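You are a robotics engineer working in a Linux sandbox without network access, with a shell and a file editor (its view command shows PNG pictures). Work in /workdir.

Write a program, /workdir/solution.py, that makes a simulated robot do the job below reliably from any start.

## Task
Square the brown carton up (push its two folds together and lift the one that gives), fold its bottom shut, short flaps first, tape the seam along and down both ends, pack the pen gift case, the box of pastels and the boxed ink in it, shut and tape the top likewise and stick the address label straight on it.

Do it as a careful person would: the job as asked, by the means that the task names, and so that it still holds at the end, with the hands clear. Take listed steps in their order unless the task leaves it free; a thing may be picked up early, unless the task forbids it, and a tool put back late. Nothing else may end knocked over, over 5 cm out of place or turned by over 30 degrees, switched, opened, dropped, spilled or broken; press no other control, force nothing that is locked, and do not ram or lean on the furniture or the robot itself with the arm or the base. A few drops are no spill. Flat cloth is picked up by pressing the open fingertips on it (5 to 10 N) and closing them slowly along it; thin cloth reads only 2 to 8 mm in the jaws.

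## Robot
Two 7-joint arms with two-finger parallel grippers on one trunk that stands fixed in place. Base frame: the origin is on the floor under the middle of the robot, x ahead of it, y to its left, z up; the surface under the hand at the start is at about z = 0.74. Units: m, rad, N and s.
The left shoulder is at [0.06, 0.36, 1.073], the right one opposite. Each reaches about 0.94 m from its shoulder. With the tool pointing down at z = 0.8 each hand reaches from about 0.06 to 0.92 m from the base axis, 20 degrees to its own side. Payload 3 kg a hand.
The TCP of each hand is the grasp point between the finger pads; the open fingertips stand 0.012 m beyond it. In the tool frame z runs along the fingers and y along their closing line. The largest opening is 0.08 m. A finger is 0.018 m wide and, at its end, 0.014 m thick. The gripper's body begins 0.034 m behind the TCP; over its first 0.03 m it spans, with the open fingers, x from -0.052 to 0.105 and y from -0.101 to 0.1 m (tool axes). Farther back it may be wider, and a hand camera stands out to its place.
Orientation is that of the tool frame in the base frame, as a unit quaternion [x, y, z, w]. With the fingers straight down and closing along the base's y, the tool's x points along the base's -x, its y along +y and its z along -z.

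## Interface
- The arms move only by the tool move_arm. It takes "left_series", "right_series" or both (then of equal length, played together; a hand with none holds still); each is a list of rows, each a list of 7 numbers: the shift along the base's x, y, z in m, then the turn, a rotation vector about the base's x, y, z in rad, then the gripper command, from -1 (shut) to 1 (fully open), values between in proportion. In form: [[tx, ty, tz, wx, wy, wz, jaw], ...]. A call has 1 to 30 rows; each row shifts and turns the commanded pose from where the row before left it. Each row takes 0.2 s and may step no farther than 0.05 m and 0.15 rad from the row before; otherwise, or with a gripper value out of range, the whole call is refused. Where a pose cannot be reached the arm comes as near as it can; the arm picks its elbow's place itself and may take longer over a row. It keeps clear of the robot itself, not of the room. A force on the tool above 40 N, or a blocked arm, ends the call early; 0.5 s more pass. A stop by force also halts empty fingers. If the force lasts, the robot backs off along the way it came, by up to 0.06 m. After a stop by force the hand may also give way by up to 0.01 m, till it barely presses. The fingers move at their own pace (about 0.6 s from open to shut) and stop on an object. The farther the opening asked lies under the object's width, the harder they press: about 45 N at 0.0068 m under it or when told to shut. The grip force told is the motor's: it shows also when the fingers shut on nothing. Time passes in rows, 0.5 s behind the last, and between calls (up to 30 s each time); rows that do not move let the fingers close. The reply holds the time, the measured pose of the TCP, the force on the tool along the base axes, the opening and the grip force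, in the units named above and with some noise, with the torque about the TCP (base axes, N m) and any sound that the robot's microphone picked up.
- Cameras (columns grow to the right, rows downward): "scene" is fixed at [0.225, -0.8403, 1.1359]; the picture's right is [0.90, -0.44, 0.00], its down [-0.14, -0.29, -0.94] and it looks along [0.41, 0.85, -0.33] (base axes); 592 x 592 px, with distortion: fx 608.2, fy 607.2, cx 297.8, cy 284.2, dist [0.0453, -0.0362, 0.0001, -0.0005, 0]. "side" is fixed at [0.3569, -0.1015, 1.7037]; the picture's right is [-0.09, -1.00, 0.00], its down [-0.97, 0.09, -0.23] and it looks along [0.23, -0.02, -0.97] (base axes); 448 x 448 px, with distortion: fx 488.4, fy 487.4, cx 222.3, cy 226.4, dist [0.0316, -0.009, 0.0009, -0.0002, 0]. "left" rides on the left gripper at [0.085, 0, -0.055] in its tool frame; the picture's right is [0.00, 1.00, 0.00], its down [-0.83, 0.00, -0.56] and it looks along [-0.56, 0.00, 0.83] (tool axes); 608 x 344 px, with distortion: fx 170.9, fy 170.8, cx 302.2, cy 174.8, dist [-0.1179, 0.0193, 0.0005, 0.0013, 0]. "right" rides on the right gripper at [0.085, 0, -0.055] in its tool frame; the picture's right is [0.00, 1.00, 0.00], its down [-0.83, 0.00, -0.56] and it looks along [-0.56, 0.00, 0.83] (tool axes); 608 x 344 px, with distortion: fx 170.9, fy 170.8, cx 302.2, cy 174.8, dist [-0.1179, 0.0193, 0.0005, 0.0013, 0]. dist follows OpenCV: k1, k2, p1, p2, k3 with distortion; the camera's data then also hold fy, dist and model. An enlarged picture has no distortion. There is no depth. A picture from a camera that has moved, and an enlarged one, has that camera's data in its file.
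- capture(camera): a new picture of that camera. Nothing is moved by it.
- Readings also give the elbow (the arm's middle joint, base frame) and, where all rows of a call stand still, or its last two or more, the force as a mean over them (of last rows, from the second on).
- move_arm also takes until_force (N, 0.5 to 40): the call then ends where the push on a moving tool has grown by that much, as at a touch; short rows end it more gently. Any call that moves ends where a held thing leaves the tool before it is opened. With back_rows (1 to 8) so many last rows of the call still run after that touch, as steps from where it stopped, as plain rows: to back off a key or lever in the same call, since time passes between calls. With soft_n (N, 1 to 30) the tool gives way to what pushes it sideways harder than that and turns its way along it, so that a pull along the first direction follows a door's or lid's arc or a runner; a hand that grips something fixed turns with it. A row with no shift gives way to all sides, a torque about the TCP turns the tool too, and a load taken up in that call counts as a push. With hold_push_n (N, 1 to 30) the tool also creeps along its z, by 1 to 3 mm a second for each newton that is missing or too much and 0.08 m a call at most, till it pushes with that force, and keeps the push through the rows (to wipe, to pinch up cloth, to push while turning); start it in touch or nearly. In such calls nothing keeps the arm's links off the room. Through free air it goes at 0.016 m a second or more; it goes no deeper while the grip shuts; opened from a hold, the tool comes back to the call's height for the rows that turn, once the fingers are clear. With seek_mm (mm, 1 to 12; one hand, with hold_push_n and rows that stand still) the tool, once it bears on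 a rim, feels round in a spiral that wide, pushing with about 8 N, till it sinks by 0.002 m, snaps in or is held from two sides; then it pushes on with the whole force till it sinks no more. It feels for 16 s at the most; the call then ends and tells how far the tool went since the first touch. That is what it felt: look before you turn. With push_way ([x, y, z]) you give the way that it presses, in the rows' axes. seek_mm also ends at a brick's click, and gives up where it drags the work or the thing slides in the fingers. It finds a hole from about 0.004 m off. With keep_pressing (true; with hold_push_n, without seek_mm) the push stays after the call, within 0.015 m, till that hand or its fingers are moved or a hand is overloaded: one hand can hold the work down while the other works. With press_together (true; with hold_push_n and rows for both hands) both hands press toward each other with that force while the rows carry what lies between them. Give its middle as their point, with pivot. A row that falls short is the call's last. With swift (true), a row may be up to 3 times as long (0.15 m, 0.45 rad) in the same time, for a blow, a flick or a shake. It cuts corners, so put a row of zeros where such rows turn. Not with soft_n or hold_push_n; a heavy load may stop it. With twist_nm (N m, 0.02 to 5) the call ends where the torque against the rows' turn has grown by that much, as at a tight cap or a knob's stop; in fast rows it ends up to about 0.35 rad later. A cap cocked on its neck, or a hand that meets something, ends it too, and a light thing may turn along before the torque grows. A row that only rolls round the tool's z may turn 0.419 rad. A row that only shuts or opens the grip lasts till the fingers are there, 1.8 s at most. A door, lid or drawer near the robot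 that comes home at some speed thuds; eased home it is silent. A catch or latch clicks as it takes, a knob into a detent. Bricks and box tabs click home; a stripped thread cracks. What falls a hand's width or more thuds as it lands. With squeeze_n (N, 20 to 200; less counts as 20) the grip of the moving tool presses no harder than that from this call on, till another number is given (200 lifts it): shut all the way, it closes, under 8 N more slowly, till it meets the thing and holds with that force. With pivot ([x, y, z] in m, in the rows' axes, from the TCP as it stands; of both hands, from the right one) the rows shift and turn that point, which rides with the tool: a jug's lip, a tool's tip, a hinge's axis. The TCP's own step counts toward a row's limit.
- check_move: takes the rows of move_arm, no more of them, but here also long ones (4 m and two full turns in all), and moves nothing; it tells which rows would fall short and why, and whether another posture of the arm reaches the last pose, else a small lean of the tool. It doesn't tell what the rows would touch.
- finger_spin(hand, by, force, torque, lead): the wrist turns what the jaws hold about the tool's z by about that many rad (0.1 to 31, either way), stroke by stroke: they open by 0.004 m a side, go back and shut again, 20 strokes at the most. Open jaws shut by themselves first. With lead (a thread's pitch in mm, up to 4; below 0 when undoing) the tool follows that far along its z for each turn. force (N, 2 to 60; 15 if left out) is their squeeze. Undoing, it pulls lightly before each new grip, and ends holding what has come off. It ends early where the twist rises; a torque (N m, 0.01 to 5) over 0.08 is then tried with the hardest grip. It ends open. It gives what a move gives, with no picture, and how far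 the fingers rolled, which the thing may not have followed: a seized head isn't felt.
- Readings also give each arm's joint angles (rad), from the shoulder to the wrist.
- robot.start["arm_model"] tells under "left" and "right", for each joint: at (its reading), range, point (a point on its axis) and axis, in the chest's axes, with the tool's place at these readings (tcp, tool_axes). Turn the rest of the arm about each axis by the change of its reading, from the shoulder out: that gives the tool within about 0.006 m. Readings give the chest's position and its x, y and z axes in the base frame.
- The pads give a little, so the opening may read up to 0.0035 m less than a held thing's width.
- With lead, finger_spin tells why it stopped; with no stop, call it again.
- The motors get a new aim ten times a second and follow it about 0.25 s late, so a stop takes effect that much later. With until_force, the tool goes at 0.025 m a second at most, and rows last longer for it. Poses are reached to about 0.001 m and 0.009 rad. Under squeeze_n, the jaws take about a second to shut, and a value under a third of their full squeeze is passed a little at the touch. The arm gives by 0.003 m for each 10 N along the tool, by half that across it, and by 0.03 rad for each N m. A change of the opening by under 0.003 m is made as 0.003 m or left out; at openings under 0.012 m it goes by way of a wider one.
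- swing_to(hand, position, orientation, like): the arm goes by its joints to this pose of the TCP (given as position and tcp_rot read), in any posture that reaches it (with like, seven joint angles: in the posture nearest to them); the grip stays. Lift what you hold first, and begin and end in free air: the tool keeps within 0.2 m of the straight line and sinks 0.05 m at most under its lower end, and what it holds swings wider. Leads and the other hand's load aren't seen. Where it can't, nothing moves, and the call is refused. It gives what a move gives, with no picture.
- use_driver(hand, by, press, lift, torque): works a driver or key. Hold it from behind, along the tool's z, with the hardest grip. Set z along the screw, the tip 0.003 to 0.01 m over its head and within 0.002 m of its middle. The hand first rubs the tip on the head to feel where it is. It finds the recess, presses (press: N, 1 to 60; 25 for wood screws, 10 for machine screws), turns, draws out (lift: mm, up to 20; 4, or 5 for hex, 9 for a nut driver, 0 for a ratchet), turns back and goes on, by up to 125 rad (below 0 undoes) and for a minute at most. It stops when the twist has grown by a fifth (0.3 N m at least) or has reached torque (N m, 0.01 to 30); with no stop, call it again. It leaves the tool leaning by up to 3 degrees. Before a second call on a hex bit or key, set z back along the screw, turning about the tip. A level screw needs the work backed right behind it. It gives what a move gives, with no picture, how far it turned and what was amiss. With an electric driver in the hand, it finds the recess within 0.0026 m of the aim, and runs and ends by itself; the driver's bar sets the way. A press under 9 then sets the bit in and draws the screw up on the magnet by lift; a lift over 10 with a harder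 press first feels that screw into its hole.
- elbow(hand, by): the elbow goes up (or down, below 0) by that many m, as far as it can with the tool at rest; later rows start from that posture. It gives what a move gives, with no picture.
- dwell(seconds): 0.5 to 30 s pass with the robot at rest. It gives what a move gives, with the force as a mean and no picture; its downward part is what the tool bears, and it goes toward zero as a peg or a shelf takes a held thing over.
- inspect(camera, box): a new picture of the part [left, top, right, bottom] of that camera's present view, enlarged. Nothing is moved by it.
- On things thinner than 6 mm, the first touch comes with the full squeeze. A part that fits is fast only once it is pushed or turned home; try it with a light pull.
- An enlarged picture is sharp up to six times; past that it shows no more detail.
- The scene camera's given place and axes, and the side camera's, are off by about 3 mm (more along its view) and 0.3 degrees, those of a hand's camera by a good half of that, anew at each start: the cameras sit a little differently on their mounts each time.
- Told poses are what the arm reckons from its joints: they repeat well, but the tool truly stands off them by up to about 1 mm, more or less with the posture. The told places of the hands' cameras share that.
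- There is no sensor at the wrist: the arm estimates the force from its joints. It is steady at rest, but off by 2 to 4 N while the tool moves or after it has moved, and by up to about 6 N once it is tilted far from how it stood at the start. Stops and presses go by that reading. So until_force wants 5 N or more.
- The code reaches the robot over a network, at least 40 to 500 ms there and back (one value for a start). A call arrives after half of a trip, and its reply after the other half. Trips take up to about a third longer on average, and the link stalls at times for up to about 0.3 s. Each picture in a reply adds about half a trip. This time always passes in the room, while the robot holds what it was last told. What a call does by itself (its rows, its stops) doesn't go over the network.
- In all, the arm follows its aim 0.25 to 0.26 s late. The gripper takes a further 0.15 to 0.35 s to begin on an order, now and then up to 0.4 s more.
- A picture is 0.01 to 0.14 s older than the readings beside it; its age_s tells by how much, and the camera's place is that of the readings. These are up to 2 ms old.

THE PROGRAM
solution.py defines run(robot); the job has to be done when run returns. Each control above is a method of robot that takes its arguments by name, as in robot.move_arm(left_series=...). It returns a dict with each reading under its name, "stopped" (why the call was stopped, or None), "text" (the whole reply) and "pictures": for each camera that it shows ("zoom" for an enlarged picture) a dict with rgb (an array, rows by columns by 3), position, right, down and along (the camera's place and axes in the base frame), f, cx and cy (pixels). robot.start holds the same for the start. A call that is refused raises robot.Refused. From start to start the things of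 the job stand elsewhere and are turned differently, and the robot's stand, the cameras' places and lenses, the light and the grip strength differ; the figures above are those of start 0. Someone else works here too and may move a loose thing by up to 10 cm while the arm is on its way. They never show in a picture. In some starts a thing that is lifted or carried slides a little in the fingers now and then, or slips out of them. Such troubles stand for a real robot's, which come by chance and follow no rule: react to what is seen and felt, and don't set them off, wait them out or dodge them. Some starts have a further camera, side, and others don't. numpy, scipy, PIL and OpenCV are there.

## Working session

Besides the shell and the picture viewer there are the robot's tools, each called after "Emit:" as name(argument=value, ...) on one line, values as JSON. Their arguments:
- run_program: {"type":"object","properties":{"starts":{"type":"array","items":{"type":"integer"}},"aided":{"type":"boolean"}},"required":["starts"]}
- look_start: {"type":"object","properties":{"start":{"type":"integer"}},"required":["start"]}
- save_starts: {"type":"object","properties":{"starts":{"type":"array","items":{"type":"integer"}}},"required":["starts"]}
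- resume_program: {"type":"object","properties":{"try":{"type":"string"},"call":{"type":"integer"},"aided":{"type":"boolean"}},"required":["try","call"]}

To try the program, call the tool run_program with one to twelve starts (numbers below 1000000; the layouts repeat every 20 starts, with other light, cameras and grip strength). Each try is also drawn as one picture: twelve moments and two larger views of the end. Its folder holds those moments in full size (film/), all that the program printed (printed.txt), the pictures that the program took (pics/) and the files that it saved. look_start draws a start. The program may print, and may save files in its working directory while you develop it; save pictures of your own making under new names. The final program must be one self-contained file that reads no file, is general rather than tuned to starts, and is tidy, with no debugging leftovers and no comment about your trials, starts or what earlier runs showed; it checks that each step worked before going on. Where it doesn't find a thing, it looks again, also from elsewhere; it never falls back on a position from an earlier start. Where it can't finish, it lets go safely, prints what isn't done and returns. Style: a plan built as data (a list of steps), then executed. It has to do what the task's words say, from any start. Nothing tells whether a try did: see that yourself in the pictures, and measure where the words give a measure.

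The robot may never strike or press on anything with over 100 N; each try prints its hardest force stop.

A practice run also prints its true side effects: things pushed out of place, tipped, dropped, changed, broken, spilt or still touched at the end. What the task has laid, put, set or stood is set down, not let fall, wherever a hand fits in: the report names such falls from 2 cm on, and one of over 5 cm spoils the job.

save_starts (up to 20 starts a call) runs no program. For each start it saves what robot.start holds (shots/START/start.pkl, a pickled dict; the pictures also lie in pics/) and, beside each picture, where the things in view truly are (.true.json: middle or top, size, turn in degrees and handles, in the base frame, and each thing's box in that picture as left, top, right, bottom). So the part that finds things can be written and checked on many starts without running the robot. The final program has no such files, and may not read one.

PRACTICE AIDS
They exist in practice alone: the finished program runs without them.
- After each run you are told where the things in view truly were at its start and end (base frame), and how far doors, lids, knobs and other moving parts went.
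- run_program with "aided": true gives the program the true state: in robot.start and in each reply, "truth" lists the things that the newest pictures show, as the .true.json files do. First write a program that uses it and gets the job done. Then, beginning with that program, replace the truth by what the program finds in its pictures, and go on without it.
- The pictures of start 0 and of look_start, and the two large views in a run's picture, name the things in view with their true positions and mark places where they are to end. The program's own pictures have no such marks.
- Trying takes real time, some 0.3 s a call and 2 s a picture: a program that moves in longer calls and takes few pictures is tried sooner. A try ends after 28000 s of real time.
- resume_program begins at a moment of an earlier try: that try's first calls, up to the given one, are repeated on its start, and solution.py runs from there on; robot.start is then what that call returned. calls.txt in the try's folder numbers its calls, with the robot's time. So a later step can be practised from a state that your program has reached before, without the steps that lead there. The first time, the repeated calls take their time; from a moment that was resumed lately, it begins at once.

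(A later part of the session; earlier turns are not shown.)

```bash
cd /workdir && cat src/c_motion.py src/d_find.py
```

```text
# ---------------------------------------------------------------- motion

BASE = Spot(0, 0, 0)
TRAVEL, LOW_TRAVEL = 0.34, 0.26             # heights of a hand on its way
SIDES = {"left": -1, "right": 1}
PARKED = {"left": Pose(vec(0.42, 0.25, TRAVEL), down(160), 0.08), "right": Pose(vec(0.42, -0.56, TRAVEL), down(200), 0.08)}
MIDDLE_BEARING = {"left": 90, "right": 225}  # of the camera, in the wrist's range
# The hands point down or at each other. They change over in one place; of each posture, the tool's axes and the joints (rad) there.
CHANGING_PLACE = {"left": vec(0.48, -0.05, TRAVEL), "right": vec(0.48, -0.49, TRAVEL)}
POSTURES = {"down": {"left": (down(140), [0.65, 0.11, 0.13, 1.91, -0.02, 1.13, 0.09]),
                     "right": (down(220), [-0.14, -0.34, -0.15, 2.4, -0.06, 1.07, -0.95])},
            "level": {"left": (tool(-Y, Z), [0.42, 0.1, 0.1, 2.35, 1.96, 1.22, 0.64]),
                      "right": (tool(Y, Z), [-0.36, 0.29, -0.41, 2.05, 1.06, 2.16, 0.61])}}
HAND_BALLS = np.array([*[(0, y, -0.055, 0.021) for y in np.linspace(-0.083, 0.083, 8)],
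                       *[(0, y, -0.088, 0.028) for y in np.linspace(-0.076, 0.076, 6)],
                       (-0.04, 0, -0.068, 0.02), (0.055, 0, -0.07, 0.02), (0.093, 0, -0.072, 0.023),
                       (0, 0, -0.145, 0.047), (0, 0, -0.185, 0.052), (0, 0, -0.22, 0.052), (0, 0, -0.258, 0.056)])


def hand_balls(pose):
    """The hand as balls: x, y, z and radius."""
    fingers = [(0, side * (pose.width / 2 + 0.8 * r), z, r) for side in (-1, 1) for z, r in ((0.004, 0.009), (-0.011, 0.011), (-0.027, 0.014))]
    balls = np.vstack([fingers, HAND_BALLS])
    return np.c_[balls[:, :3] @ pose.R.T + pose.p, balls[:, 3]]


def reach_margin(hand, spot, poses):
    """How far these poses are from stretching the arm, or from folding it up fully."""
    fingers = np.array([pose.R[:, 2] for pose in poses]) @ spot.R.T
    wrist = spot.world([pose.p for pose in poses]) - 0.21 * fingers - SHOULDER[hand]
    along = (wrist * fingers).sum(1)
    span = np.hypot(np.sqrt((wrist ** 2).sum(1) - along ** 2) - 0.088, along)
    return min(0.718 - span.max(), span.min() - 0.2)


def raised(hand, pose, height):
    """A pose of the base frame at that height, drawn toward the shoulder as far as the arm's length demands."""
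    pose, shoulder = pose._replace(p=np.r_[pose.p[:2], height]), np.r_[SHOULDER[hand][:2], height]
    nearer = (shifted(pose, share * (shoulder - pose.p)) for share in np.arange(0, 0.4, 0.01))
    return next((near for near in nearer if reach_margin(hand, BASE, [near]) > 0.015), pose)


def pair(pose_of, *case):
    """The poses of both hands, from a function of a hand's side."""
    return {hand: pose_of(side, *case) for hand, side in SIDES.items()}


def both(pose_of, *cases):
    """The ways of both hands, through each of these cases."""
    return {hand: [pose_of(side, *case) for case in cases] for hand, side in SIDES.items()}


def rotation_between(start, end):
    return Rotation.from_matrix(end @ start.T).as_rotvec()


class Body:
    """The robot, moved by hand poses that are given in a frame on the table."""

    def __init__(self, robot):
        self.robot, self.readings = robot, robot.start
        self.aim = {hand: self.pose(hand) for hand in HANDS}
        self.posture = "down"
        self.heard = ""
        self.moves = 0

    def call(self, control, **arguments):
        reply = getattr(self.robot, control)(**arguments)
        self.heard += str(reply.get("heard") or "")
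        if "left_position" in reply:
            self.readings = reply
            self.moves += 1
        return reply

    def pose(self, hand):
        R = Rotation.from_quat(self.readings[hand + "_tcp_rot"]).as_matrix()
        return Pose(vec(*self.readings[hand + "_position"]), R, self.opening(hand))

    def opening(self, hand):
        return float(self.readings[hand + "_opening"])

    def force(self, hand, frame=BASE):
        return vec(*self.readings[hand + "_contact_force"]) @ frame.R

    def aimed(self, hand, frame=BASE):
        return frame.inside(self.aim[hand])

    def settle(self):
        """Take the poses that the hands have as their aims."""
        self.aim = {hand: self.pose(hand)._replace(width=aim.width) for hand, aim in self.aim.items()}

    def rows(self, ways, step, swing):
        """Cut the ways into rows of move_arm, each with the poses that it leads to."""
        now, rows = dict(self.aim), []
        for leg in range(max(map(len, ways.values()))):
            goals = {hand: Pose(*(old if new is None else new for old, new in zip(now[hand], way[min(leg, len(way) - 1)])))
                     for hand, way in ways.items()}
            changes = {hand: np.r_[goal.p - now[hand].p, rotation_between(now[hand].R, goal.R)] for hand, goal in goals.items()}
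            count = int(max(max(np.linalg.norm(c[:3]) / step, np.degrees(np.linalg.norm(c[3:])) / swing) for c in changes.values()) + 0.999)
            for _ in range(max(count, 1)):
                row = {hand: change / max(count, 1) for hand, change in changes.items()}
                now = {**now, **{hand: Pose(now[hand].p + part[:3], Rotation.from_rotvec(part[3:]).as_matrix() @ now[hand].R, goals[hand].width)
                                 for hand, part in row.items()}}
                rows.append(({hand: [*part.tolist(), min(float(now[hand].width) / 0.04 - 1, 1.0)] for hand, part in row.items()}, now))
        return rows

    def move(self, frame, step=0.03, swing=7, left=None, right=None, **options):
        """Move through one pose or a list of them. True if a touch that was asked for ended the move."""
        ways = {hand: [frame.pose(pose) for pose in (way if isinstance(way, list) else [way])]
                for hand, way in zip(HANDS, (left, right)) if way is not None}
        rows = self.rows(ways, step, swing)
        for first in range(0, len(rows), 30):
            part = rows[first:first + 30]
            reply = self.call("move_arm", **{hand + "_series": [row[hand] for row, _ in part] for hand in ways}, **options)
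            self.aim = part[-1][1]
            short = [line for line in reply["text"].splitlines() if "out of reach" in line]
            if short or reply["stopped"]:
                self.settle()
                if short:
                    raise OutOfReach(short[0])
                require("as much as was asked" in reply["stopped"], reply["stopped"])
                return True
        return False

    def shift(self, hand, by, step=0.03, **options):
        return self.move(BASE, step, **{hand: shifted(self.aimed(hand), by)}, **options)

    def grip(self, hand, width, **options):
        """Open or shut the fingers; gives the opening."""
        self.move(BASE, **{hand: [self.aimed(hand)._replace(width=width)] * (7 if width == 0 else 4)}, **options)
        return self.opening(hand)

    def holds(self, hand):
        return self.aim[hand].width == 0 and self.opening(hand) > 0.012

    def lower(self, frame, step=0.008, **poses):
        """Go to poses that should be free."""
        if self.move(frame, step, **poses, until_force=10):
            raise Trouble("something is in the fingers' way")

    def reach_under(self, frame, way):
        """Move the left hand; the right elbow gives way where it has to."""
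        for _ in range(3):
            try:
                return self.move(frame, left=way)
            except OutOfReach:
                self.call("elbow", hand="right", by=-0.04)
        return self.move(frame, left=way)

    def wait(self, seconds):
        self.call("dwell", seconds=seconds)

    def rise(self, height=TRAVEL):
        self.settle()
        low = {hand: self.aimed(hand) for hand in HANDS if self.aimed(hand).p[2] < height - 0.02}
        if low:
            self.move(BASE, 0.04, **{hand: [shifted(pose, max(0.15 - pose.p[2], 0) * Z), raised(hand, pose, height)] for hand, pose in low.items()})

    def travel(self, frame, height=TRAVEL, step=0.045, **goals):
        """Bring hands that point more or less down up, round by the way the wrists allow, and over their goals."""
        self.rise(height)
        self.take_posture("down")
        starts, goals = {hand: self.aimed(hand) for hand in HANDS}, {hand: BASE.inside(frame.pose(goal)) for hand, goal in goals.items()}
        ends = {hand: raised(hand, goals[hand], max(height, goals[hand].p[2])).p if hand in goals else starts[hand].p for hand in HANDS}
        closing = np.linalg.norm(ends["left"] - ends["right"]) < min(0.36, np.linalg.norm(starts["left"].p - starts["right"].p))
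        crowded = np.linalg.norm(starts["left"].p - starts["right"].p) < 0.3
        ways = {}
        for hand, goal in goals.items():
            start = starts[hand]
            first, last = (nearest(bearing(pose.R[:, 0]), MIDDLE_BEARING[hand]) for pose in (start, goal))
            halfway = down((first + last) / 2) if abs(last - first) > 90 else Rotation.from_matrix([start.R, goal.R]).mean().as_matrix()
            shares = (0, 0, 1) if closing else (1, 1, 1) if crowded else (0.5, 1, 1)
            ways[hand] = [Pose(start.p + shares[0] * (ends[hand] - start.p), start.R, goal.width)] if crowded and not closing else []
            ways[hand] += [Pose(start.p + share * (ends[hand] - start.p), R, goal.width) for share, R in zip(shares, (halfway, goal.R, goal.R))]
        self.move(BASE, step, 8.4, **ways)

    def travel_alone(self, frame, hand, goal, height=TRAVEL):
        """Bring one hand over its goal, and the other out of its way."""
        self.travel(BASE, height, **{**PARKED, hand: BASE.inside(frame.pose(goal))})

    def take_posture(self, posture):
        if posture == self.posture:
            return
        places = {hand: Pose(CHANGING_PLACE[hand], R, 0.08) for hand, (R, _) in POSTURES[self.posture].items()}
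        if self.posture == "down":
            self.travel(BASE, **places)
        else:
            self.move(BASE, 0.04, **places)
        self.posture = posture
        for hand, (R, joints) in POSTURES[posture].items():
            self.call("swing_to", hand=hand, position=BASE.world(CHANGING_PLACE[hand]).tolist(),
                      orientation=Rotation.from_matrix(R).as_quat().tolist(), like=joints)
        self.settle()


# ---------------------------------------------------------------- finding things

class Table(namedtuple("Table", "front left right")):
    """Where the table top's edges lie."""

    def supports(self, point, inset=0.035):
        return self.front + inset < point[0] < self.front + 0.6 - inset and self.right + inset < point[1] < self.left - inset


Thing = namedtuple("Thing", "spot size", defaults=(None,))
Carton = namedtuple("Carton", "spot shape skew long")
CLEAR = 0.5                                 # a fit with a lower score has found nothing


def best_of(fits, score=lambda found: found.score):
    found = max(fits, key=score, default=None)
    return found if found and score(found) > CLEAR else None


def symmetry(thing):
    """The least turn that leaves a thing as it was."""
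    return 360 if thing.size is None else 90 if thing.size[0] == thing.size[1] else 180


def area(patch):
    return len(patch) * TopView.CELL ** 2


def find_table(views):
    patches = TopView(views, 0).patches(TABLE_GREEN, close=5, thin=7)
    if not patches or area(patches[0]) < 0.1:
        return None
    points = np.vstack([patch for patch in patches if area(patch) > 0.2 * area(patches[0])])

    def extent(axis, least):
        values, counts = np.unique(points[:, axis].round(4), return_counts=True)
        return values[counts * TopView.CELL > least][[0, -1]]

    return Table(extent(0, 0.25)[0], *extent(1, 0.12)[::-1])


def find_flat(views, table):
    """The flat carton; its x runs from the fold that the upper layer's slots are nearer to."""
    patches = [patch for patch in TopView(views, 0.008).patches(BROWN, close=5, thin=15) if area(patch) > 0.04 and table.supports(patch.mean(0), 0)]
    guesses = [Spot(*patch.mean(0), bearing(np.linalg.eigh(np.cov(patch.T))[1][:, 1])) for patch in patches]
    found = best_of(fit(views, lambda: FLAT_FACES, BROWN, guess.moved(yaw=yaw)) for guess in guesses for yaw in (-12, 0, 12))
    if found is None:
        return None

    def slot_darkness(spot):
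        grid = np.array([[(x, y, 0.009) for y in (*np.linspace(-0.11, -0.06, 12), *np.linspace(0.06, 0.11, 12))] for x in np.arange(-0.05, -0.019, 0.001)])
        lines = [sample(view.colours[..., 2], view.project(spot.world(grid))).mean(1) for view in views]
        return sum(np.median(line) - line.min() for line in lines)

    return Thing(max(found.spot, found.spot.moved(yaw=180), key=slot_darkness))


def find_leaflet(views, table, flat):
    """The middle of the leaflet's foot; it leans back along its x."""
    top, middle = TopView(views, 0), (table.left + table.right) / 2
    green, edge = top.mask(TABLE_GREEN), []
    for column in np.flatnonzero(abs(top.YS - middle) < 0.13):
        local = flat.local(np.c_[top.XS, np.full((len(top.XS), 2), top.YS[column])])
        free = (green[:, column] > 0) | ((abs(local[:, 0]) < FLAT_HALF + 0.012) & (abs(local[:, 1]) < OPEN_END + 0.012))
        covered = np.convolve(~free & (top.XS > table.front + 0.2), np.ones(25), "valid") > 23
        if covered.any():
            edge.append((top.XS[covered.argmax() + 1], top.YS[column] - middle))
    if len(edge) < 40:
        return None
    x, y = np.array(edge).T
    slope = np.median((x[25:] - x[:-25]) / (y[25:] - y[:-25]))
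    return Spot(np.median(x - slope * y), middle, -np.degrees(np.arctan(slope)))


def label_faces(height):
    return quad(vec(-LABEL[0] / 2, -LABEL[1] / 2, height), LABEL[0] * X, LABEL[1] * Y)[None]


def find_label(views, height, where):
    """The label at this height, among the places that a test allows; its x points away from the robot."""
    patches = [patch for view in views for patch in TopView([view], height).patches(PAPER, thin=3)
               if np.allclose(rectangle(patch)[1], LABEL, atol=0.03) and where(patch.mean(0))]
    found = best_of(fit(views, lambda: label_faces(height), PAPER, rectangle(patch)[0], reaches=(6, 4, 3, 2)) for patch in patches)
    return found and found.spot._replace(yaw=nearest(found.spot.yaw, 0, 180))


def filled(views, faces, colour):
    """The share of a model's picture that has the colour."""
    inside = [view.mask(colour)[(view.silhouette(faces) > 0) & (view.valid > 0)] for view in views]
    return np.concatenate(inside).mean() if sum(map(len, inside)) else 0.0


def find_good(views, name, where, base=0.0):
    """A good that stands at the height base, on whichever face."""
    colour, (length, width, height) = GOODS_COLOUR[name], GOODS[name]
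    sizes = [(length, width, height)] + [(length, height, width)] * (width > height)
    candidates = []
    for patch in TopView(views, base + 0.7 * height).patches(colour, close=7, thin=3, any_view=True):
        if 0.25 < area(patch) / (length * width) < 4.5 and where(patch.mean(0)):
            guess = rectangle(patch)[0]
            for size, yaw in product(sizes, (0, 30, 60) if length == width else (0,)):
                faces = standing(size) + base * Z
                found = fit(views, lambda: faces, colour, guess.moved(yaw=yaw), reaches=(8, 6, 4, 3, 2))
                merit = found.score * min(1.0, filled(views, found.spot.world(faces), colour) / 0.5) - 0.1 * (size != sizes[0])
                candidates.append((merit, Thing(found.spot, size)))
    found = best_of(candidates, lambda candidate: candidate[0])
    return found and found[1]


def find_gun(views, table):
    """The gun, lying on its side: a long blue handle with a round blue hub near one end."""
    patches = [patch for patch in TopView(views, 0.05).patches(BLUE, thin=3) if area(patch) > 0.001 and table.supports(patch.mean(0), 0)]
    guesses = []
    for handle, hub in product(patches, repeat=2):
        way = hub.mean(0) - handle.mean(0)
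        if 0.08 < np.linalg.norm(way) < 0.16 and rectangle(hub)[1][1] > 0.055:
            spot = rectangle(handle)[0]
            guesses.append(Spot(*hub.mean(0), nearest(spot.yaw, bearing(way), 180)).moved(*-GUN_HUB[:2]))
    found = best_of(fit(views, lambda: GUN_BLUE, BLUE, guess, reaches=(8, 5, 3, 2, 2)) for guess in guesses)
    return found and Thing(found.spot)


def find_carton(views, shapes, near):
    """The squared carton, in the one of these shapes that fits best, with its skew and its long flaps' angles."""
    def fitted(shape, spot):
        def faces(skew, *long):
            return shape._replace(upper=(*long, *shape.upper[2:])).faces(skew)

        found = fit(views, faces, BROWN, spot, (shape.skew, *shape.upper[:2]))
        return found.score, Carton(found.spot, shape, found.extra[0], found.extra[1:])

    def anywhere():
        for shape in shapes:
            for patch in TopView(views, shape.middle).patches(BROWN, close=7, thin=9)[:1]:
                yield from (fitted(shape, Spot(*patch.mean(0), near.yaw + yaw)) for yaw in range(-75, 91, 15))

    def score(candidate):
        return candidate[0]

    found = best_of((fitted(shape, near) for shape in shapes), score) or best_of(anywhere(), score)
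    return found and found[1]


# Where the left hand stands to look: ahead of a spot, to the left of it, how it turns its camera
# to face the spot and how high. The right hand mirrors that.
WIDE = [(0, 0.25, 0, TRAVEL), (0.16, 0.27, 0, TRAVEL), (-0.06, 0.3, 25, 0.42)]
AROUND = [(0, 0.16, 90, 0.37), (-0.06, 0.16, 40, TRAVEL), (-0.13, 0.2, 30, 0.4)]
CLOSE = [(-0.1, 0, 0, LOW_TRAVEL), (-0.07, 0.09, 50, LOW_TRAVEL), (0, 0.13, 90, LOW_TRAVEL), (-0.14, 0.04, 10, TRAVEL)]
OPPOSITE = [(-0.05, 0.2, 0, TRAVEL), (0.05, 0.2, 180, TRAVEL)]


class Eyes:
    """The hands' cameras, and what has been learnt about them."""

    def __init__(self, body):
        self.body = body
        self.table_colour = dict.fromkeys(HANDS)
        self.offset = {hand: np.zeros(3) for hand in HANDS}
        self.last = None

    def view(self, hand):
        hidden = np.vstack([hand_balls(self.body.pose(other)) for other in HANDS])
        view = View(self.body.call("capture", camera=hand)["pictures"][hand], self.table_colour[hand], hidden)
        view.position += self.body.pose(hand).R @ self.offset[hand]
        self.table_colour[hand] = view.table_colour
        return view

    def look(self, spot, station, hands=HANDS):
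        """The views from a station, taken anew unless the hands are still there."""
        ahead, aside, turned, height = station
        if not (self.last and self.last[:3] == (self.body.moves, station, hands) and self.last[3].distance(spot) < 0.04):
            poses = {hand: Pose(vec(spot.x + ahead, spot.y - SIDES[hand] * aside, height), down(180 + SIDES[hand] * turned), 0.08) for hand in hands}
            self.body.travel(BASE, height, **{**PARKED, **poses})
            views = [self.view(hand) for hand in hands]
            self.last = (self.body.moves, station, hands, spot, views)
        return self.last[4]

    def search(self, what, finder, spot, stations, hands=HANDS):
        """Look from one station after another till the finder has its thing."""
        for station in stations:
            found = finder(self.look(spot, station, hands))
            if found:
                return found
        raise Trouble(f"the {what} is not to be seen")

    def calibrate(self, flat):
        """A camera's offset shows with opposite signs when it sees the flat carton from opposite sides."""
        first, second = ([fit([view], lambda: FLAT_FACES, BROWN, flat) for view in self.look(flat, station)] for station in OPPOSITE)
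        for hand, a, b in zip(HANDS, first, second):
            offset = (a.spot.world([0, 0, 0]) - b.spot.world([0, 0, 0])) / 2
            if min(a.score, b.score) > CLEAR and np.linalg.norm(offset) < 0.008:
                self.offset[hand] += offset @ self.body.pose(hand).R
```

```bash
cd /workdir && cat src/e_poses.py src/f_room.py; cat dev/hook.py
```

```text
# ---------------------------------------------------------------- hand poses

TIP, BACKSTOP = (0, 0, 0.012), (-0.008, 0, 0.009)   # points of the fingers, in the tool's axes

# Squaring, in a frame at the fold that stays down, x along the carton.
SQUARING_YAW = -90
SLIDE = 0.11                                # how far the carton is slid along while it rises


def leaned(lean, camera):
    return turn(Y, -lean) @ tool(-Z, camera)


def beside_fold(side, gap, height):
    """Fingers on end beside one of the flat carton's two folds."""
    return touching(vec(FLAT_HALF + side * (FLAT_HALF + gap), 0, height), leaned(9.5 + side / 2, side * X), TIP, 0.05)


def arc(angle):
    return WIDTH * vec(cos(angle), 0, sin(angle))


def slid(angle):
    return np.interp(angle, (44, 64), (0, SLIDE))


def rising_fold(angle):
    return vec(slid(angle) + LENGTH, 0, 2 * BOARD) + arc(angle)


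def fold_on_fingers(angle, along=0.0, up=0.0):
    """The right fingers' flanks against the rising fold."""
    return touching(rising_fold(angle) + vec(along, 0, up), leaned(np.interp(angle, (40, 85), (10, 35)), X), (-0.0105, 0, -0.018), 0.05)


def fold_under_hand(angle, up=0.0):
    """The right hand's heel on the top wall, with its fingers behind the fold."""
    return touching(rising_fold(angle) + vec(-0.0545, 0, up), leaned(np.interp(angle, (104, 135), (35, 56)), X), (-0.052, 0, -0.05), 0.05)


def backstop(angle, point):
    """The left fingers behind the other fold, which lean away as the wall rises."""
    way = vec(slid(angle), 0, np.interp(angle, (32, 44, 60, 76), (0, 0.003, 0.004, 0.012)))
    return touching(point + way, leaned(np.interp(angle, (44, 60, 76), (9, 14, 34)), -X), BACKSTOP, 0.05)


# All further poses are in a frame under the carton's middle, x along the carton.
class Quarter(namedtuple("Quarter", "before after axis angle grip roll tilts swing")):
    """A quarter turn between both hands. The left wrist can't point along its arm, so the carton may be swung round meanwhile."""

    def heading(self, share):
        return turn(Z, self.swing * min(1, 2.5 * share))

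    def attitude(self, share):
        return self.heading(share) @ turn(self.axis, share * self.angle)


STAND_UP = Quarter(LYING, BOTTOM_UP, X, -90, vec(0, -0.018, 0.04), 20, (0, 0), 0)
TIP_OVER = Quarter(BOTTOM_UP.flaps(90, 90), ON_END, Y, 90, vec(-0.02, 0, 0.01), -50, (33, 0), -30)
SET_UPRIGHT = Quarter(ON_END, UPRIGHT, Y, 90, vec(-0.034, 0, 0.018), -78, (0, 8), 0)


def clamp(side, quarter, gap, share=0.0, lift=0.0):
    """Fingertips on two opposite walls, at a share of the quarter turn."""
    Q, tilt = quarter.attitude(share), np.interp(share, (0, 0.4, 1), (quarter.tilts[0] * (side < 0), 0, quarter.tilts[1]))
    out, camera = side * Q @ quarter.axis, Q @ turn(quarter.axis, quarter.roll) @ Z
    point = (depth(quarter.before.centred() @ Q.T) + lift) * Z + Q @ quarter.grip + (quarter.axis @ (HALF_L, HALF_W, 0) + gap) * out
    return touching(point, tool(-cos(tilt) * out - sin(tilt) * camera, cos(tilt) * camera - sin(tilt) * out), (0.008, 0, 0.0115), 0.035)


def level_lookout(side, quarter):
    out = side * quarter.heading(1) @ quarter.axis
    return Pose((quarter.axis @ (HALF_L, HALF_W, 0) + 0.07) * out + 0.3 * Z, tool(-out, Z), 0.08)


def flap_point(hinge, angle, radius, thickness):
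    """(outward, up) of a point on a flap, from its wall's line and the carton's middle."""
    return thickness * cos(angle) - radius * sin(angle), hinge + radius * cos(angle) + thickness * sin(angle)


def on_short_flap(side, shape, angle, up=0.0):
    """One finger behind a short flap, the other outside the carton."""
    out, height = flap_point(SHORT_HINGE, angle, np.interp(angle, (0, 90, 135), (0.06, 0.043, 0.038)), 0.0096)
    width = np.interp(angle, (10, 65), (0.014, 0.08))
    point = vec(side * (HALF_L - BOARD / 2 + out), -0.035 if shape.lower == OPEN else -0.01, shape.middle + height + up)
    R = leaned((side > 0) * np.interp(angle, (10, 70), (8, 4)), -Y)
    return touching(point, R, (0, -side * np.sign(R[0, 1]) * (width / 2 + 0.007), 0.005), width)


def on_long_flap(side, shape, angle, up=0.0, away=0.0, inside=False):
    """Both fingers on the outside of a long flap, or on its inside."""
    face = -1 if inside else 1
    out, height = flap_point(LONG_HINGE, angle, np.interp(-angle if inside else angle, (-85, -50, 0, 90), (0.064, 0.056, 0.056, 0.046)), 0.0076 * face)
    lean = 20 if inside else np.interp(angle, (-45, -15), (26, 22))
    point = vec(side * 0.04, side * (HALF_W - BOARD / 2 + out + away), shape.middle + height + up)
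    return touching(point, turn(X, -side * lean) @ tool(-Z, side * Y), (-0.003 * face, 0, 0.0055), 0.08)


def astride_flaps(shape, angle, along, up=0.0):
    """One of the left fingers on each long flap."""
    out, height = flap_point(LONG_HINGE, angle, 0.052, BOARD / 2)
    width = min(2 * (HALF_W - BOARD / 2 + out), 0.08) if along > 0 else 0.06
    return touching(vec(along, 0, shape.middle + height + up), leaned(-8 if along > 0 else 10, X), TIP, width)


def gun_at(shape, along, up, lean, aside=0.0, roller=GUN_ROLLER):
    """The right hand's pose that has the gun's roller there, from the middle of the carton's top."""
    toward_roller, toward_blade = vec(-sin(lean), 0, -cos(lean)), vec(-cos(lean), 0, sin(lean))
    R = np.stack([toward_roller, toward_blade, np.cross(toward_roller, toward_blade)], 1)
    return Pose(vec(along, aside, shape.middle + SHUT_END + up) + R @ (GUN_GRIP.p - roller), R @ GUN_GRIP.R, 0.0)


def gun_balls(pose):
    R = pose.R @ GUN_GRIP.R.T
    return np.c_[pose.p + (GUN_BALLS[:, :3] - GUN_GRIP.p) @ R.T, GUN_BALLS[:, 3]]


def on_gun(up=0.0, width=0.055):
    """In the frame of the lying gun."""
    return Pose(GUN_GRIP.p + (GUN_HEIGHT + up) * Z, GUN_GRIP.R, width)


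def carrying_gun(spot):
    """In the base frame: the gun as it lies at that spot, but raised and drawn back."""
    return Pose(vec(0.45, spot.y, TRAVEL), spot.R @ GUN_GRIP.R, 0.0)


LABEL_ASIDE = -0.028                        # from the seam; the leaflet shows the label on one flap


def label_hand(point, way, width):
    """The left fingers one over the other, slanting down along a way."""
    return Pose(point, tool(cos(41) * way - sin(41) * Z, np.cross(Z, way)), width)


def at_feeder(ahead, up, width=0.0):
    """In the frame of the label on its feeder."""
    return label_hand(vec(ahead, 0, FEEDER[2] + up), X, width)


def laying_label(along, up, width=0.0):
    return label_hand(vec(along, LABEL_ASIDE, 2 * SHUT_END + up), -X, width)


def dabbing(along, up):
    return touching(vec(along, 0, 2 * SHUT_END + up), down(0), TIP, 0.03)


# Packing. A good is taken near its end, slantwise, so that its other end hangs low in the carton.
Packing = namedtuple("Packing", "end above pitch place yaw")
PACKING = {"pen case": Packing(0.066, 0.004, 13, vec(-0.047, 0.021, 0.069), 10),
           "pastels": Packing(0.036, 0.004, 25, vec(0.045, -0.017, 0.069), -170),
           "ink": Packing(0.0, -0.008, 0, vec(-0.003, -0.016, 0.075), 0)}


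def on_good(name, size):
    """In the good's frame."""
    end, above, pitch = PACKING[name][:3]
    return Pose(vec(-end, 0, size[2] + above), leaned(pitch, X), size[1] + 0.022)


# A thing is slid over the table between the fingers, or under their tips.
Hold = namedtuple("Hold", "hand pose pinch")
ON_FLAT = Hold("right", Pose(0.02 * Z, down(-90), 0.08), False)


def on_flap(shape):
    return Hold("right", Pose(vec(0, HALF_W - BOARD / 2, shape.middle + OPEN_END - 0.018), down(0), 0.05), True)


def holds_on(name, size):
    if name == GUN:
        return [Hold("right", on_gun(), True)]
    if size[2] > size[1]:
        return [Hold(hand, Pose(size[2] * Z, down(camera), size[1] + 0.022), True) for hand in HANDS for camera in (0, 90, 180, 270)]
    return [Hold(hand, Pose((size[2] + TIP[2]) * Z, down(camera), 0.045), False) for hand in HANDS for camera in (90, 270)]


# ---------------------------------------------------------------- room to work

Solid = namedtuple("Solid", "middle R half")
MARGIN, SCANT = 0.012, 0.006                # room that is sought, and room that will do


def solid(spot, low, high, lean=0.0):
    R = spot.R @ turn(Y, lean)
    return Solid(spot.world([0, 0, 0]) + R @ (vec(*low) + high) / 2, R, (vec(*high) - low) / 2)


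def solids_of(name, thing):
    if name == GUN:
        boxes = [((-0.058, -0.012, 0), (0.075, 0.03, 0.046)), ((0.075, -0.032, 0), (0.185, 0.082, 0.058)), ((0.185, -0.055, 0), (0.25, 0.01, 0.058))]
    elif name == FLAT:
        boxes = [((-FLAT_HALF, -OPEN_END, 0), (FLAT_HALF, OPEN_END, 0.008))]
    elif name == CARTON:
        boxes = [((-HALF_L, -HALF_W, 0), (HALF_L, HALF_W, SHUT_END + OPEN_END)), ((-HALF_L, -HALF_W - FLAP, 0.09), (HALF_L, HALF_W + FLAP, 0.12))]
    else:
        boxes = [(vec(*thing.size) * (-0.5, -0.5, 0), vec(*thing.size) * (0.5, 0.5, 1))]
    return [solid(thing.spot, *box) for box in boxes]


def placed(spot, balls):
    return np.c_[spot.world(balls[:, :3]), balls[:, 3]]


def clearance(balls, solids):
    """The least distance between balls and solids; below 0 where they overlap."""
    gaps = [1.0]
    for middle, R, half in solids:
        beyond = abs((balls[:, :3] - middle) @ R) - half
        gaps.append((np.linalg.norm(np.maximum(beyond, 0), axis=1) + np.minimum(beyond.max(1), 0) - balls[:, 3]).min())
    return min(gaps)


def face_balls(faces, spacing=0.03):
    """Faces as a net of points."""
    nets = []
    for corner, next_a, _, next_b in faces:
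        a, b = (np.linspace(corner * 0, end - corner, 2 + int(np.linalg.norm(end - corner) / spacing)) for end in (next_a, next_b))
        nets.append((corner + a[:, None] + b).reshape(-1, 3))
    points = np.vstack(nets)
    return np.c_[points, np.zeros(len(points))]


FLAT_BALLS = face_balls(FLAT_FACES[-1:])


def hand_room(hand, pose, spots, solids):
    """The least room that a hand has in a pose, and above it, in each of these frames."""
    balls = np.vstack([hand_balls(shifted(pose, up * Z)) for up in (0, 0.035, 0.07)])
    turned = max(abs(nearest(spot.yaw + bearing(pose.R[:, 0]) - MIDDLE_BEARING[hand], 0)) for spot in spots)
    return min(clearance(np.vstack([placed(spot, balls) for spot in spots]), solids), 0.002 * (145 - turned),
               *(reach_margin(hand, spot, [pose]) for spot in spots))


class Sweep:
    """The space that a part of the job takes, in its own frame."""

    def __init__(self, left=(), right=(), faces=(), gun=()):
        self.poses = {"left": list(left), "right": [*right, *gun]}
        self.gun = np.vstack([gun_balls(pose) for pose in gun]) if gun else None
        parts = [hand_balls(pose) for poses in self.poses.values() for pose in poses] + [face_balls(part) for part in faces]
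        balls = np.vstack(parts + ([self.gun] if gun else []))
        self.balls = balls[balls[:, 2] - balls[:, 3] < LEAFLET[2]]
        self.low = self.balls[self.balls[:, 2] - self.balls[:, 3] < 0.08]

    def reach(self, spot):
        return min(reach_margin(hand, spot, poses) for hand, poses in self.poses.items() if poses)


def turning_sweep(quarters):
    ways, faces, heading = {hand: [] for hand in HANDS}, [], np.eye(3)
    for quarter in quarters:
        for hand, way in both(clamp, *[(quarter, *case) for case in ((0.025, 0), (0, 0), (0, 0.5), (0, 1), (0.025, 1))]).items():
            ways[hand] += [Pose(heading @ pose.p, heading @ pose.R, pose.width) for pose in way]
        faces += [resting(quarter.before.centred() @ (heading @ quarter.attitude(share)).T) for share in (0, 0.33, 0.67, 1)]
        heading = heading @ quarter.heading(1)
    return ways, faces


def squaring_sweep():
    ways, faces = turning_sweep([STAND_UP])
    along = (SLIDE + LENGTH / 2) * X
    return Sweep([beside_fold(-1, 0.016, 0.002), backstop(86, vec(0, 0, 0.006)), *[shifted(pose, along) for pose in ways["left"]]],
                 [beside_fold(1, 0.016, 0.002), fold_on_fingers(11, 0.02), *[fold_on_fingers(angle) for angle in (32, 50, 64, 86)],
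                  fold_under_hand(122), *[shifted(pose, along) for pose in ways["right"]]],
                 [FLAT_FACES + FLAT_HALF * X, *[part + along for part in faces]])


def working_sweep():
    ways, faces = turning_sweep([TIP_OVER, SET_UPRIGHT])
    shapes = (BOTTOM_UP, UPRIGHT)
    for more in (both(on_short_flap, *product(shapes, (-15, 146))), both(on_long_flap, *product(shapes, (-15, 90))),
                 both(on_long_flap, (UPRIGHT, -95, 0, 0.024), (UPRIGHT, -132, 0, 0, True))):
        ways = {hand: ways[hand] + more[hand] for hand in HANDS}
    taping = ((-0.135, 0.1, -8), (-0.135, -0.05, -8), (0.1, 0.005, 50), (0.126, 0.005, 68), (0.126, -0.04, 68), (0.135, -0.043, 42))
    left = [astride_flaps(shape, 90, -0.065) for shape in shapes] + [laying_label(0.062, 0.024), laying_label(0.11, 0.04)]
    return Sweep(ways["left"] + left, ways["right"],
                 faces + [UPRIGHT.flaps(SPLAYED, 0).faces()], [gun_at(shape, *place) for shape in shapes for place in taping])


class Room:
    """What stands on the table, and where the work fits in."""

    def __init__(self, table, leaflet, label):
        self.table, self.label = table, label
        half = vec(*FEEDER) / 2
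        self.fixed = [solid(leaflet.moved(-0.013), (0, -0.26, 0), (0.15, 0.26, np.hypot(LEAFLET[0], LEAFLET[2])), np.degrees(np.arctan2(LEAFLET[0], LEAFLET[2]))),
                      solid(label.moved(0.026), half * (-1, -1, 0), half * (1, 1, 2)),
                      solid(label, (-LABEL[0] / 2, -LABEL[1] / 2, FEEDER[2] - 0.004), (0, LABEL[1] / 2, FEEDER[2] + 0.002))]
        self.loose = {}

    def besides(self, *names):
        return self.fixed + [part for name, thing in self.loose.items() if name not in names for part in solids_of(name, thing)]

    def margin_at(self, sweep, spot):
        """The least room to spare: to the fixed things, to the arms' reach and between the gun and the right shoulder."""
        margin = min(clearance(placed(spot, sweep.balls), self.fixed), sweep.reach(spot) + MARGIN)
        if sweep.gun is not None:
            gun = placed(spot, sweep.gun)
            away = gun[:, :3] - SHOULDER["right"]
            gaps = np.minimum(np.linalg.norm(away, axis=1) - SHOULDER_RADIUS, np.linalg.norm(away[:, :2], axis=1) - COLUMN_RADIUS)
            margin = min(margin, (gaps - gun[:, 3]).min())
        return margin

    def best_spot(self, sweep, spots, near):
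        """Of these spots, one with room to spare that has few loose things in the way."""
        loose = [solids_of(name, self.loose[name]) for name in (GUN, *GOODS)]

        def merit(spot):
            low = placed(spot, sweep.low)
            gaps = np.array([clearance(low, parts) for parts in loose])
            return 10 * min(self.margin_at(sweep, spot), 0.025) + 0.5 * np.minimum(gaps, 0.02).sum() - 0.2 * spot.distance(near)

        return max(spots, key=merit)

    def working_spot(self, sweep):
        grid = product(np.arange(0.12, 0.28, 0.015), np.arange(0.28, 0.58, 0.02), range(200, 221, 5))
        return self.best_spot(sweep, [Spot(self.table.front + x, self.table.left - y, yaw) for x, y, yaw in grid], Spot(0.5, self.table.left - 0.43, 0))

    def squaring_spot(self, sweep, working):
        grid = product(np.arange(0.12, 0.24, 0.015), np.arange(0.18, 0.46, 0.015))
        spots = [Spot(self.table.front + x, self.table.left - y, SQUARING_YAW) for x, y in grid]
        return self.best_spot(sweep, spots, Spot(working.x, self.table.left - 0.26, 0))

    def drag_way(self, start, end):
        """Spots on a way for the flat carton that keeps it clear of other things."""
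        solids, end = self.besides(GUN, FLAT), end._replace(yaw=nearest(end.yaw, start.yaw))

        def way(share, turned, nearer):
            x, y, _ = start.toward(end, share)
            via = Spot(max(x - nearer, self.table.front + 0.08), y, start.toward(end, turned).yaw)
            return [a.toward(b, part) for a, b in ((start, via), (via, end)) for part in (0.25, 0.5, 0.75, 1)]

        ways = [way(*choice) for choice in product((0.5, 1, 0), (0.5, 0, 1), (0, 0.04))]
        return max(ways, key=lambda spots: sum(min(clearance(placed(spot, FLAT_BALLS), solids), 0.015) for spot in spots))

    def grasp(self, name, good, carton):
        """The frame in which the left hand best takes a good to pack it, and the room that it has there."""
        solids = self.besides(FLAT, CARTON, *list(GOODS)[:list(GOODS).index(name) + 1]) + solids_of(CARTON, Thing(carton))
        spots = [good.spot.moved(yaw=yaw) for yaw in range(0, 360, symmetry(good))]
        rooms = [(spot, hand_room("left", on_good(name, good.size), [spot], solids)) for spot in spots]
        return max(rooms, key=lambda room: min(room[1], MARGIN) - 1e-5 * abs(nearest(room[0].yaw - 130, 0)))

    def room_of(self, name, thing, busy, carton):
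        """How well a loose thing stands: clear of the work, and so that it can be packed."""
        room = clearance(busy, solids_of(name, thing))
        return room if name == GUN or room < 0 else min(room, self.grasp(name, thing, carton)[1])

    def parking(self, name, busy, carton):
        """The shortest slide that gives a loose thing room, as spots on its way and the hold for it."""
        thing, solids, best = self.loose[name], self.besides(name), (-1.0, None, None)
        outline = np.vstack([face_balls(block(-half, half) + middle - TABLE * Z) for middle, _, half in solids_of(name, thing._replace(spot=BASE))])
        steps = np.arange(-0.24, 0.25, 0.02)
        for x, y, yaw in sorted(product(steps, steps, (0, -25, 25, -50, 50)), key=lambda move: np.hypot(*move[:2]) + 0.001 * abs(move[2])):
            end = Spot(thing.spot.x + x, thing.spot.y + y, thing.spot.yaw + yaw)
            if not all(self.table.supports(part.middle) for part in solids_of(name, thing._replace(spot=end))):
                continue
            room = self.room_of(name, thing._replace(spot=end), busy, carton)
            if room > best[0]:
                way = [thing.spot.toward(end, share) for share in (0, 0.25, 0.5, 0.75, 1)]
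                gaps = [clearance(placed(spot, outline), solids) for spot in way]
                room = min(room, gaps[-1], min(gaps[1:]) + MARGIN - min(gaps[0], SCANT), MARGIN)
                choices = [(min(room, hand_room(hold.hand, hold.pose, way, solids) + SCANT), way, hold) for hold in holds_on(name, thing.size)]
                best = max(best, *choices, key=lambda choice: choice[0])
            if best[0] >= MARGIN:
                break
        return best[1:]

    def clearing(self, busy, carton):
        """The slides that give the gun and the goods room: of each the name, the way and the hold."""
        before, plans = self.loose, []
        for order in permutations(GOODS):
            self.loose, slides = dict(before), []
            for name in (GUN, *order):
                if self.room_of(name, self.loose[name], busy, carton) < SCANT:
                    way, hold = self.parking(name, busy, carton)
                    self.loose[name] = self.loose[name]._replace(spot=way[-1])
                    slides.append((name, way, hold))
            plans.append((min(self.room_of(name, self.loose[name], busy, carton) for name in GOODS), slides))
            if plans[-1][0] >= SCANT:
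                break
        self.loose = before
        return max(plans, key=lambda plan: plan[0])[1]


# ================================================================ DEV HOOK
import pickle as _pk, sys as _sys, time as _time, traceback as _tb
_G = globals()


class _P(_pk.Pickler):
    def persistent_id(self, o):
        if isinstance(o, _Rec): return 'robot'
        if isinstance(o, type) and _G.get(o.__name__) is o: return o.__name__
        return None


class _Rec:
    def __init__(s, robot, n):
        s.r, s.start, s.Refused, s.n, s.out = robot, robot.start, robot.Refused, n, open('calls.pkl', 'wb')
        s.ev('start', {k: v for k, v in robot.start.items() if k not in ('pictures', 'arm_model')})
        s.job = None
    def ev(s, kind, data):
        _pk.dump((kind, s.n, data), s.out); s.out.flush()
    def __getattr__(s, name):
        def f(**kw):
            fr, chain = _sys._getframe(1), []
            while fr:
                if fr.f_code.co_name not in ('call', 'attempt', 'perform', 'run', '<lambda>', '<listcomp>', 'wrapped') and fr.f_globals is _G: chain.append((fr.f_code.co_name, fr.f_lineno))
                fr = fr.f_back
            cpu = _time.process_time()
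            try:
                r = getattr(s.r, name)(**kw)
            except s.Refused as e:
                s.ev('refused', (name, chain, str(e))); raise
            s.n += 1
            s.ev('call', dict(name=name, chain=chain, kw=kw, cpu=cpu, r={k: v for k, v in r.items() if k not in ('pictures',)}))
            return r
        return f


def _plain(o):
    if isinstance(o, tuple): return [_plain(x) for x in o]
    if isinstance(o, np.ndarray): return o.tolist()
    return o


def zoom(job, at, size=0.35, cam='scene'):
    rec = job.body.robot
    if not hasattr(zoom, cam): setattr(zoom, cam, rec.capture(camera=cam)['pictures'][cam])
    c = getattr(zoom, cam); d = np.array(at) - c['position']; z = d @ c['along']
    H, W = c['rgb'].shape[:2]; h = min(size * c['f'] / z / 2, H / 2 - 1)
    u, v = np.clip(c['cx'] + c['f'] * (d @ c['right']) / z, h, W - h), np.clip(c['cy'] + c['f'] * (d @ c['down']) / z, h, H - h)
    rec.inspect(camera=cam, box=[int(u - h), int(v - h), int(u + h), int(v + h)])


def run(robot):
    rec = _Rec(robot, 0)
    job, first = Job(rec), 0
    if RESUME:
        class U(_pk.Unpickler):
            def persistent_load(self, k): return rec if k == 'robot' else _G[k]
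        first, rec.n, old = U(open(RESUME, 'rb')).load()
        for a, b in ((job.body, old.body), (job.eyes, old.eyes)): a.__dict__.update({k: v for k, v in b.__dict__.items() if k != 'body'})
        job.__dict__.update({k: v for k, v in old.__dict__.items() if k not in ('body', 'eyes')})
    def spy(cls, name):
        f = getattr(cls, name)
        def wrapped(self, *a, **k):
            r = f(self, *a, **k)
            rec.ev(name, dict(args=[_plain(x) for x in a if not callable(x)], result=_plain(r) if name != 'clearing' else [(n, _plain(tuple(w)), h.hand, h.pinch) for n, w, h in r], carton=_plain(job.carton)))
            return r
        setattr(cls, name, wrapped)
    for cls, name in ((Job, 'observe'), (Job, 'find'), (Job, 'hover'), (Job, 'feel'), (Eyes, 'search'), (Room, 'clearing'), (Room, 'working_spot'), (Room, 'squaring_spot')):
        if name == 'working_spot' or name == 'squaring_spot':
            f = getattr(cls, name)
            def g(self, *a, f=f, name=name):
                r = f(self, *a); rec.ev(name, dict(args=[], result=_plain(r))); return r
            setattr(cls, name, g)
        elif hasattr(cls, name): spy(cls, name)
    global attempt
    _attempt = attempt
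    def attempt(robot, says, action, *arguments):
        try:
            action(*arguments)
        except (Trouble, robot.Refused) as trouble:
            rec.ev('trouble', (says, str(trouble)))
            print(f'{says}: {str(trouble)[:90]}')
            if SNAP: rec.capture(camera='scene')
            if STOP_AT_TROUBLE and 'left the tool' not in str(trouble): raise SystemExit
            return False
        return True
    if 'exp' in _G:
        rec.n = AT or rec.n
        if 'left_position' in robot.start: job.body.readings = robot.start
        if AT:
            job.body.aim = {h: job.body.pose(h)._replace(width=0.0 if job.body.readings[h + '_grasp_force'] > 5 else job.body.opening(h)) for h in HANDS}
        try: exp(job)
        except (Trouble, robot.Refused) as e: print('exp:', str(e)[:150]); rec.capture(camera='scene')
        return
    try:
        for index, step in list(enumerate(PLAN))[first:LAST + 1]:
            last, job.eyes.last = job.eyes.last, None
            _P(open(f'state{index:02d}.pkl', 'wb')).dump((index, rec.n, job))
            job.eyes.last = last
            rec.ev('step', (index, step.says))
            if not perform(rec, job, step):
                attempt(rec, 'let go', job.let_go)
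                print('Not done:', step.says)
                return
            if SNAP > 1 and (step.do is Job.check_shut or step.says.startswith(('pack the ink', 'take the hands'))): zoom(job, job.carton.spot.world([0, 0, 0.08]))
        index += 1
        job.eyes.last = None
        _P(open(f'state{index:02d}.pkl', 'wb')).dump((index, rec.n, job))
        rec.ev('step', (index, 'end'))
        print('Done.')
    except SystemExit:
        print('stopped')


def farwall(job):
    b = job.body; f = job.carton.spot; z = job.carton.shape.middle
    target = f.world([-HALF_L, 0, z])
    R = f.R @ down(180); p = f.world([-0.125, -0.02, z + 0.13])
    pose = BASE.inside(Pose(p, R, 0.08))
    b.travel_alone(BASE, 'left', pose); b.move(BASE, left=raised('left', pose, pose.p[2]))
    c = b.call('capture', camera='left')['pictures']['left']; d = target - c['position']; k = d @ c['along']
    u, v = c['cx'] + c['f'] * (d @ c['right']) / k, c['cy'] + c['f'] * (d @ c['down']) / k
    b.call('inspect', camera='left', box=[int(u - 88), int(v - 50), int(u + 88), int(v + 50)])
```

View /workdir/runs/110_start15/pics/499_zoom.png

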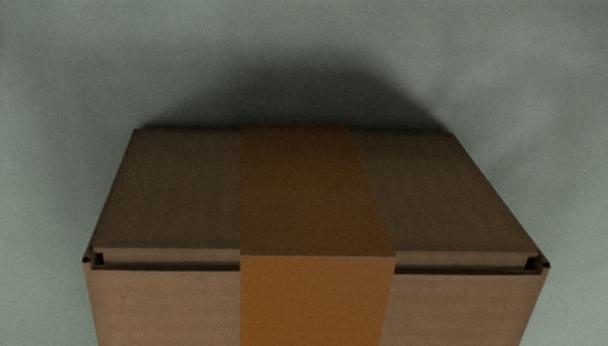

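```bash
cd /workdir && python dev/lg.py 109 435 | cut -c1-260 | tail -30; cat dev/lg.py | head -60; cat dev/edit.py; cat tmp/t9.py
```

```text
== /workdir/runs/109_start15
435 [0] zoom:1671 inspect
## 435 [1010] step (22, 'stick the label on')
   435 observe True (.481,-.260,215.8) (88.6,(92.0,89.4))
436 [1016] travel:542<take_label |L 574,21,1000 F1,1,-1 |R 421,-560,1080 F0,1,-2
438 [1020] travel:542<take_label |L 568,-5,1000 F-1,0,0
439 [1022] take_label:1506<stick_label |L 579,-3,826 F-1,1,0
440 [1025] take_label:1507<stick_label |L 624,10,825 F0,2,0
441 [1028] take_label:1508<stick_label |L 626,10,835 F0,4,17 o2.1/42
442 [1032] take_label:1509<stick_label |L 634,13,880 F-1,2,-1 o0.3/42
443 [1034] take_label:1510<stick_label |L 627,11,944 F-2,1,-2 o0.3/42
444 [1036] rise:524<travel |L 627,11,1000 F-1,0,-1 o0.3/42
445 [1041] travel:542<stick_label |L 448,-249,1000 F-1,2,-2 o0.3/42
446 [1043] stick_label:1518 |L 447,-249,959 F-2,0,0 o0.3/42
447 [1049] stick_label:1519 |L 423,-268,864 F1,2,3 o0.3/42
448 [1052] stick_label:1520 |L 423,-268,864 F-2,2,0
449 [1054] stick_label:1521 |L 401,-284,869 F0,1,-1 SHORT l row 9 (row 9: the arm would meet the other arm; short by 0.004 m and 0
## 449 [1054] trouble ('stick the label on', 'left hand out of reach, approached as far as the arm can: row 9 (row 9: the arm would meet the other arm; short by 0.004 m and 0.0 rad)')
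#!/usr/bin/env python3
# lg RUN [first_call [last_call]] [-e: events only]
import sys,glob,pickle,numpy as np
from scipy.spatial.transform import Rotation as Rot
def rundir(r): return sorted(glob.glob(f'/workdir/runs/{r}*'))
def events(d):
    f=open(d+'/calls.pkl','rb'); out=[]
    while True:
        try: out.append(pickle.load(f))
        except Exception: return out
I=lambda a:','.join(str(int(round(x))) for x in a)
def short(o):
    if isinstance(o,(list,tuple)): return '('+','.join(short(x) for x in o)+')'
    if isinstance(o,(float,np.floating)): return f'{o:.3f}'.replace('0.','.',1) if abs(o)<1.5 else f'{o:.1f}'
    return str(o)
def truth_of(r): return {t['name'].replace('brown carton ',''):t for t in r.get('truth') or []}
def carton_line(T):
    o=''
    c=T.get('brown carton')
    if c: o+=f"C{I(np.array(c['centre'])*1000)} y{c['yaw']:.0f} t{c['tilt']:.0f}"
    for n in sorted(T):
        if 'now' in T[n] and (abs(T[n]['now'])>1.5 or 'wall' in n) and n not in('back wall','left wall'): o+=' '+''.join(w[0] for w in n.split()).upper()+f"={T[n]['now']:.0f}"
    return o
def call_line(n,x,tr=True):
    r=x['r']; ch=[c for c in x['chain'] if c[0] not in('move','shift','lower','grip','roll','view','look','search','wait')]
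    o=f"{n} [{r.get('time_s',0):.0f}] "+'<'.join(f'{a}:{b}' if i==0 else a for i,(a,b) in enumerate(ch[:2]))
    if x['name']!='move_arm': o+=' '+x['name']
    if 'left_position' in r:
        for h in('left','right'):
            rows=x['kw'].get(h+'_series')
            if (rows and (np.abs(np.array(rows)[:,:6]).max()>1e-6 or len(x['kw'])>2 or x['chain'][1][0]=='grip')) or np.linalg.norm(r[h+'_contact_force'])>6 or x['kw'].get('hand')==h:
                o+=f" |{h[0].upper()} {I(np.array(r[h+'_position'])*1000)} F{I(r[h+'_contact_force'])}"+(f" o{r[h+'_opening']*1000:.1f}/{r[h+'_grasp_force']:.0f}" if r[h+'_grasp_force']>4 else '')
    if r.get('stopped'): o+=' STOP '+str(r['stopped']).replace('the force on the tool','F').replace('stopped in ','')[:44]
    for k in r:
        if 'out of reach' in k: o+=f' SHORT {k[0]} '+str(r[k])[:70]
    if '-q' in sys.argv and 'right_elbow' in r: o+=' E'+I(np.array(r['right_elbow'])*1000)+' q'+','.join(f'{v:.1f}' for v in r['right_joint angles'])
    if r.get('heard'): o+=f" heard {str(r['heard'])[:40]}"
    if tr: o+='  '+carton_line(truth_of(r))
    return o
if __name__=='__main__':
    a=[x for x in sys.argv[1:] if x[0]!='-']; lo=int(a[1]) if len(a)>1 else 0; hi=int(a[2]) if len(a)>2 else 9999
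    for d in rundir(a[0]):
        print('==',d); t=0; last=''
        for k,n,x in events(d):
            if k=='call': t=x['r'].get('time_s',t)
            if not lo<=n<=hi: continue
            if k=='call':
                if '-e' not in sys.argv and x['name']!='capture':
                    l=call_line(n,x,False); c=carton_line(truth_of(x['r'])) if '-t' in sys.argv else ''
                    print(l+('  '+c if c!=last else '')); last=c
            elif k in('step','trouble','refused'): print('##',n,f'[{t:.0f}]',k,str(x)[:200])
            elif k=='observe': print('  ',n,'observe',x['result'],short(x['carton'][0]),short(x['carton'][2:]))
            elif k in('find','hover','feel','clearing','working_spot','squaring_spot'): print('  ',n,k,x['args'][0] if k in('find','hover') else '',short(x['result']) if k!='clearing' else [(n_,short(w[0]),short(w[-1]),h,p) for n_,w,h,p in x['result']])
import os
def sub(p,*pairs):
    p=os.path.join('/workdir/src',p) if '/' not in p else p
    s=open(p).read()
    for a,b in pairs:
        assert a in s,(p,a); s=s.replace(a,b)
    open(p,'w').write(s)
import sys,pickle,time; sys.path.insert(0,'/workdir/dev'); import mk; S=mk.load(); globals().update({k:v for k,v in S.__dict__.items() if k[0]!='_'})
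sc=pickle.load(open('/workdir/tmp/scenes.pkl','rb'))
SQ,WK=squaring_sweep(),working_sweep()
def room(c):
    r=Room(Table(*c['tb']),Spot(*c['lf']),Spot(*c['lab']))
    r.loose={n:Thing(Spot(*g),GOODS[n]) for n,g in c['goods'].items()}; r.loose[GUN]=Thing(Spot(*c['gun'])); r.loose[FLAT]=Thing(Spot(*c['fl'])); return r
if __name__=='__main__':
  for s,c in sc.items():
    r=room(c); t=time.time(); o=f"{s:2d} f{c['tb'][0]:.2f} l{c['tb'][1]:.2f} L{c['lf'][0]-c['tb'][0]:.2f}"
    wk=r.working_spot(WK); sq=r.squaring_spot(SQ,wk); way=r.drag_way(Spot(*c['fl']),sq.moved(FLAT_HALF))
    for sw,sp in((SQ,sq),(WK,wk)): o+=f" | {sp.x:.2f} {sp.y:.2f} {sp.yaw} m{r.margin_at(sw,sp)*1000:.0f}"
    o+=f" (fix{[int(1000*clearance(placed(wk,WK.balls),[f])) for f in r.fixed]} reach{WK.reach(wk)*1000:.0f})"
    if len(sys.argv)>1:
        busy=np.vstack([placed(sq,SQ.low),placed(wk,WK.low)]+[placed(p,FLAT_BALLS) for p in way])
        for n,w,h in r.clearing(busy,wk):
            o+=f" {n[:3]}({(w[-1].x-w[0].x)*100:.0f},{(w[-1].y-w[0].y)*100:.0f},{w[-1].yaw-w[0].yaw:.0f})"; r.loose[n]=r.loose[n]._replace(spot=w[-1])
        o+=' G'+' '.join(f"{r.room_of(n,r.loose[n],busy,wk)*1000:.0f}" for n in(GUN,*GOODS))
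    print(o,f'{time.time()-t:.1f}s')
```

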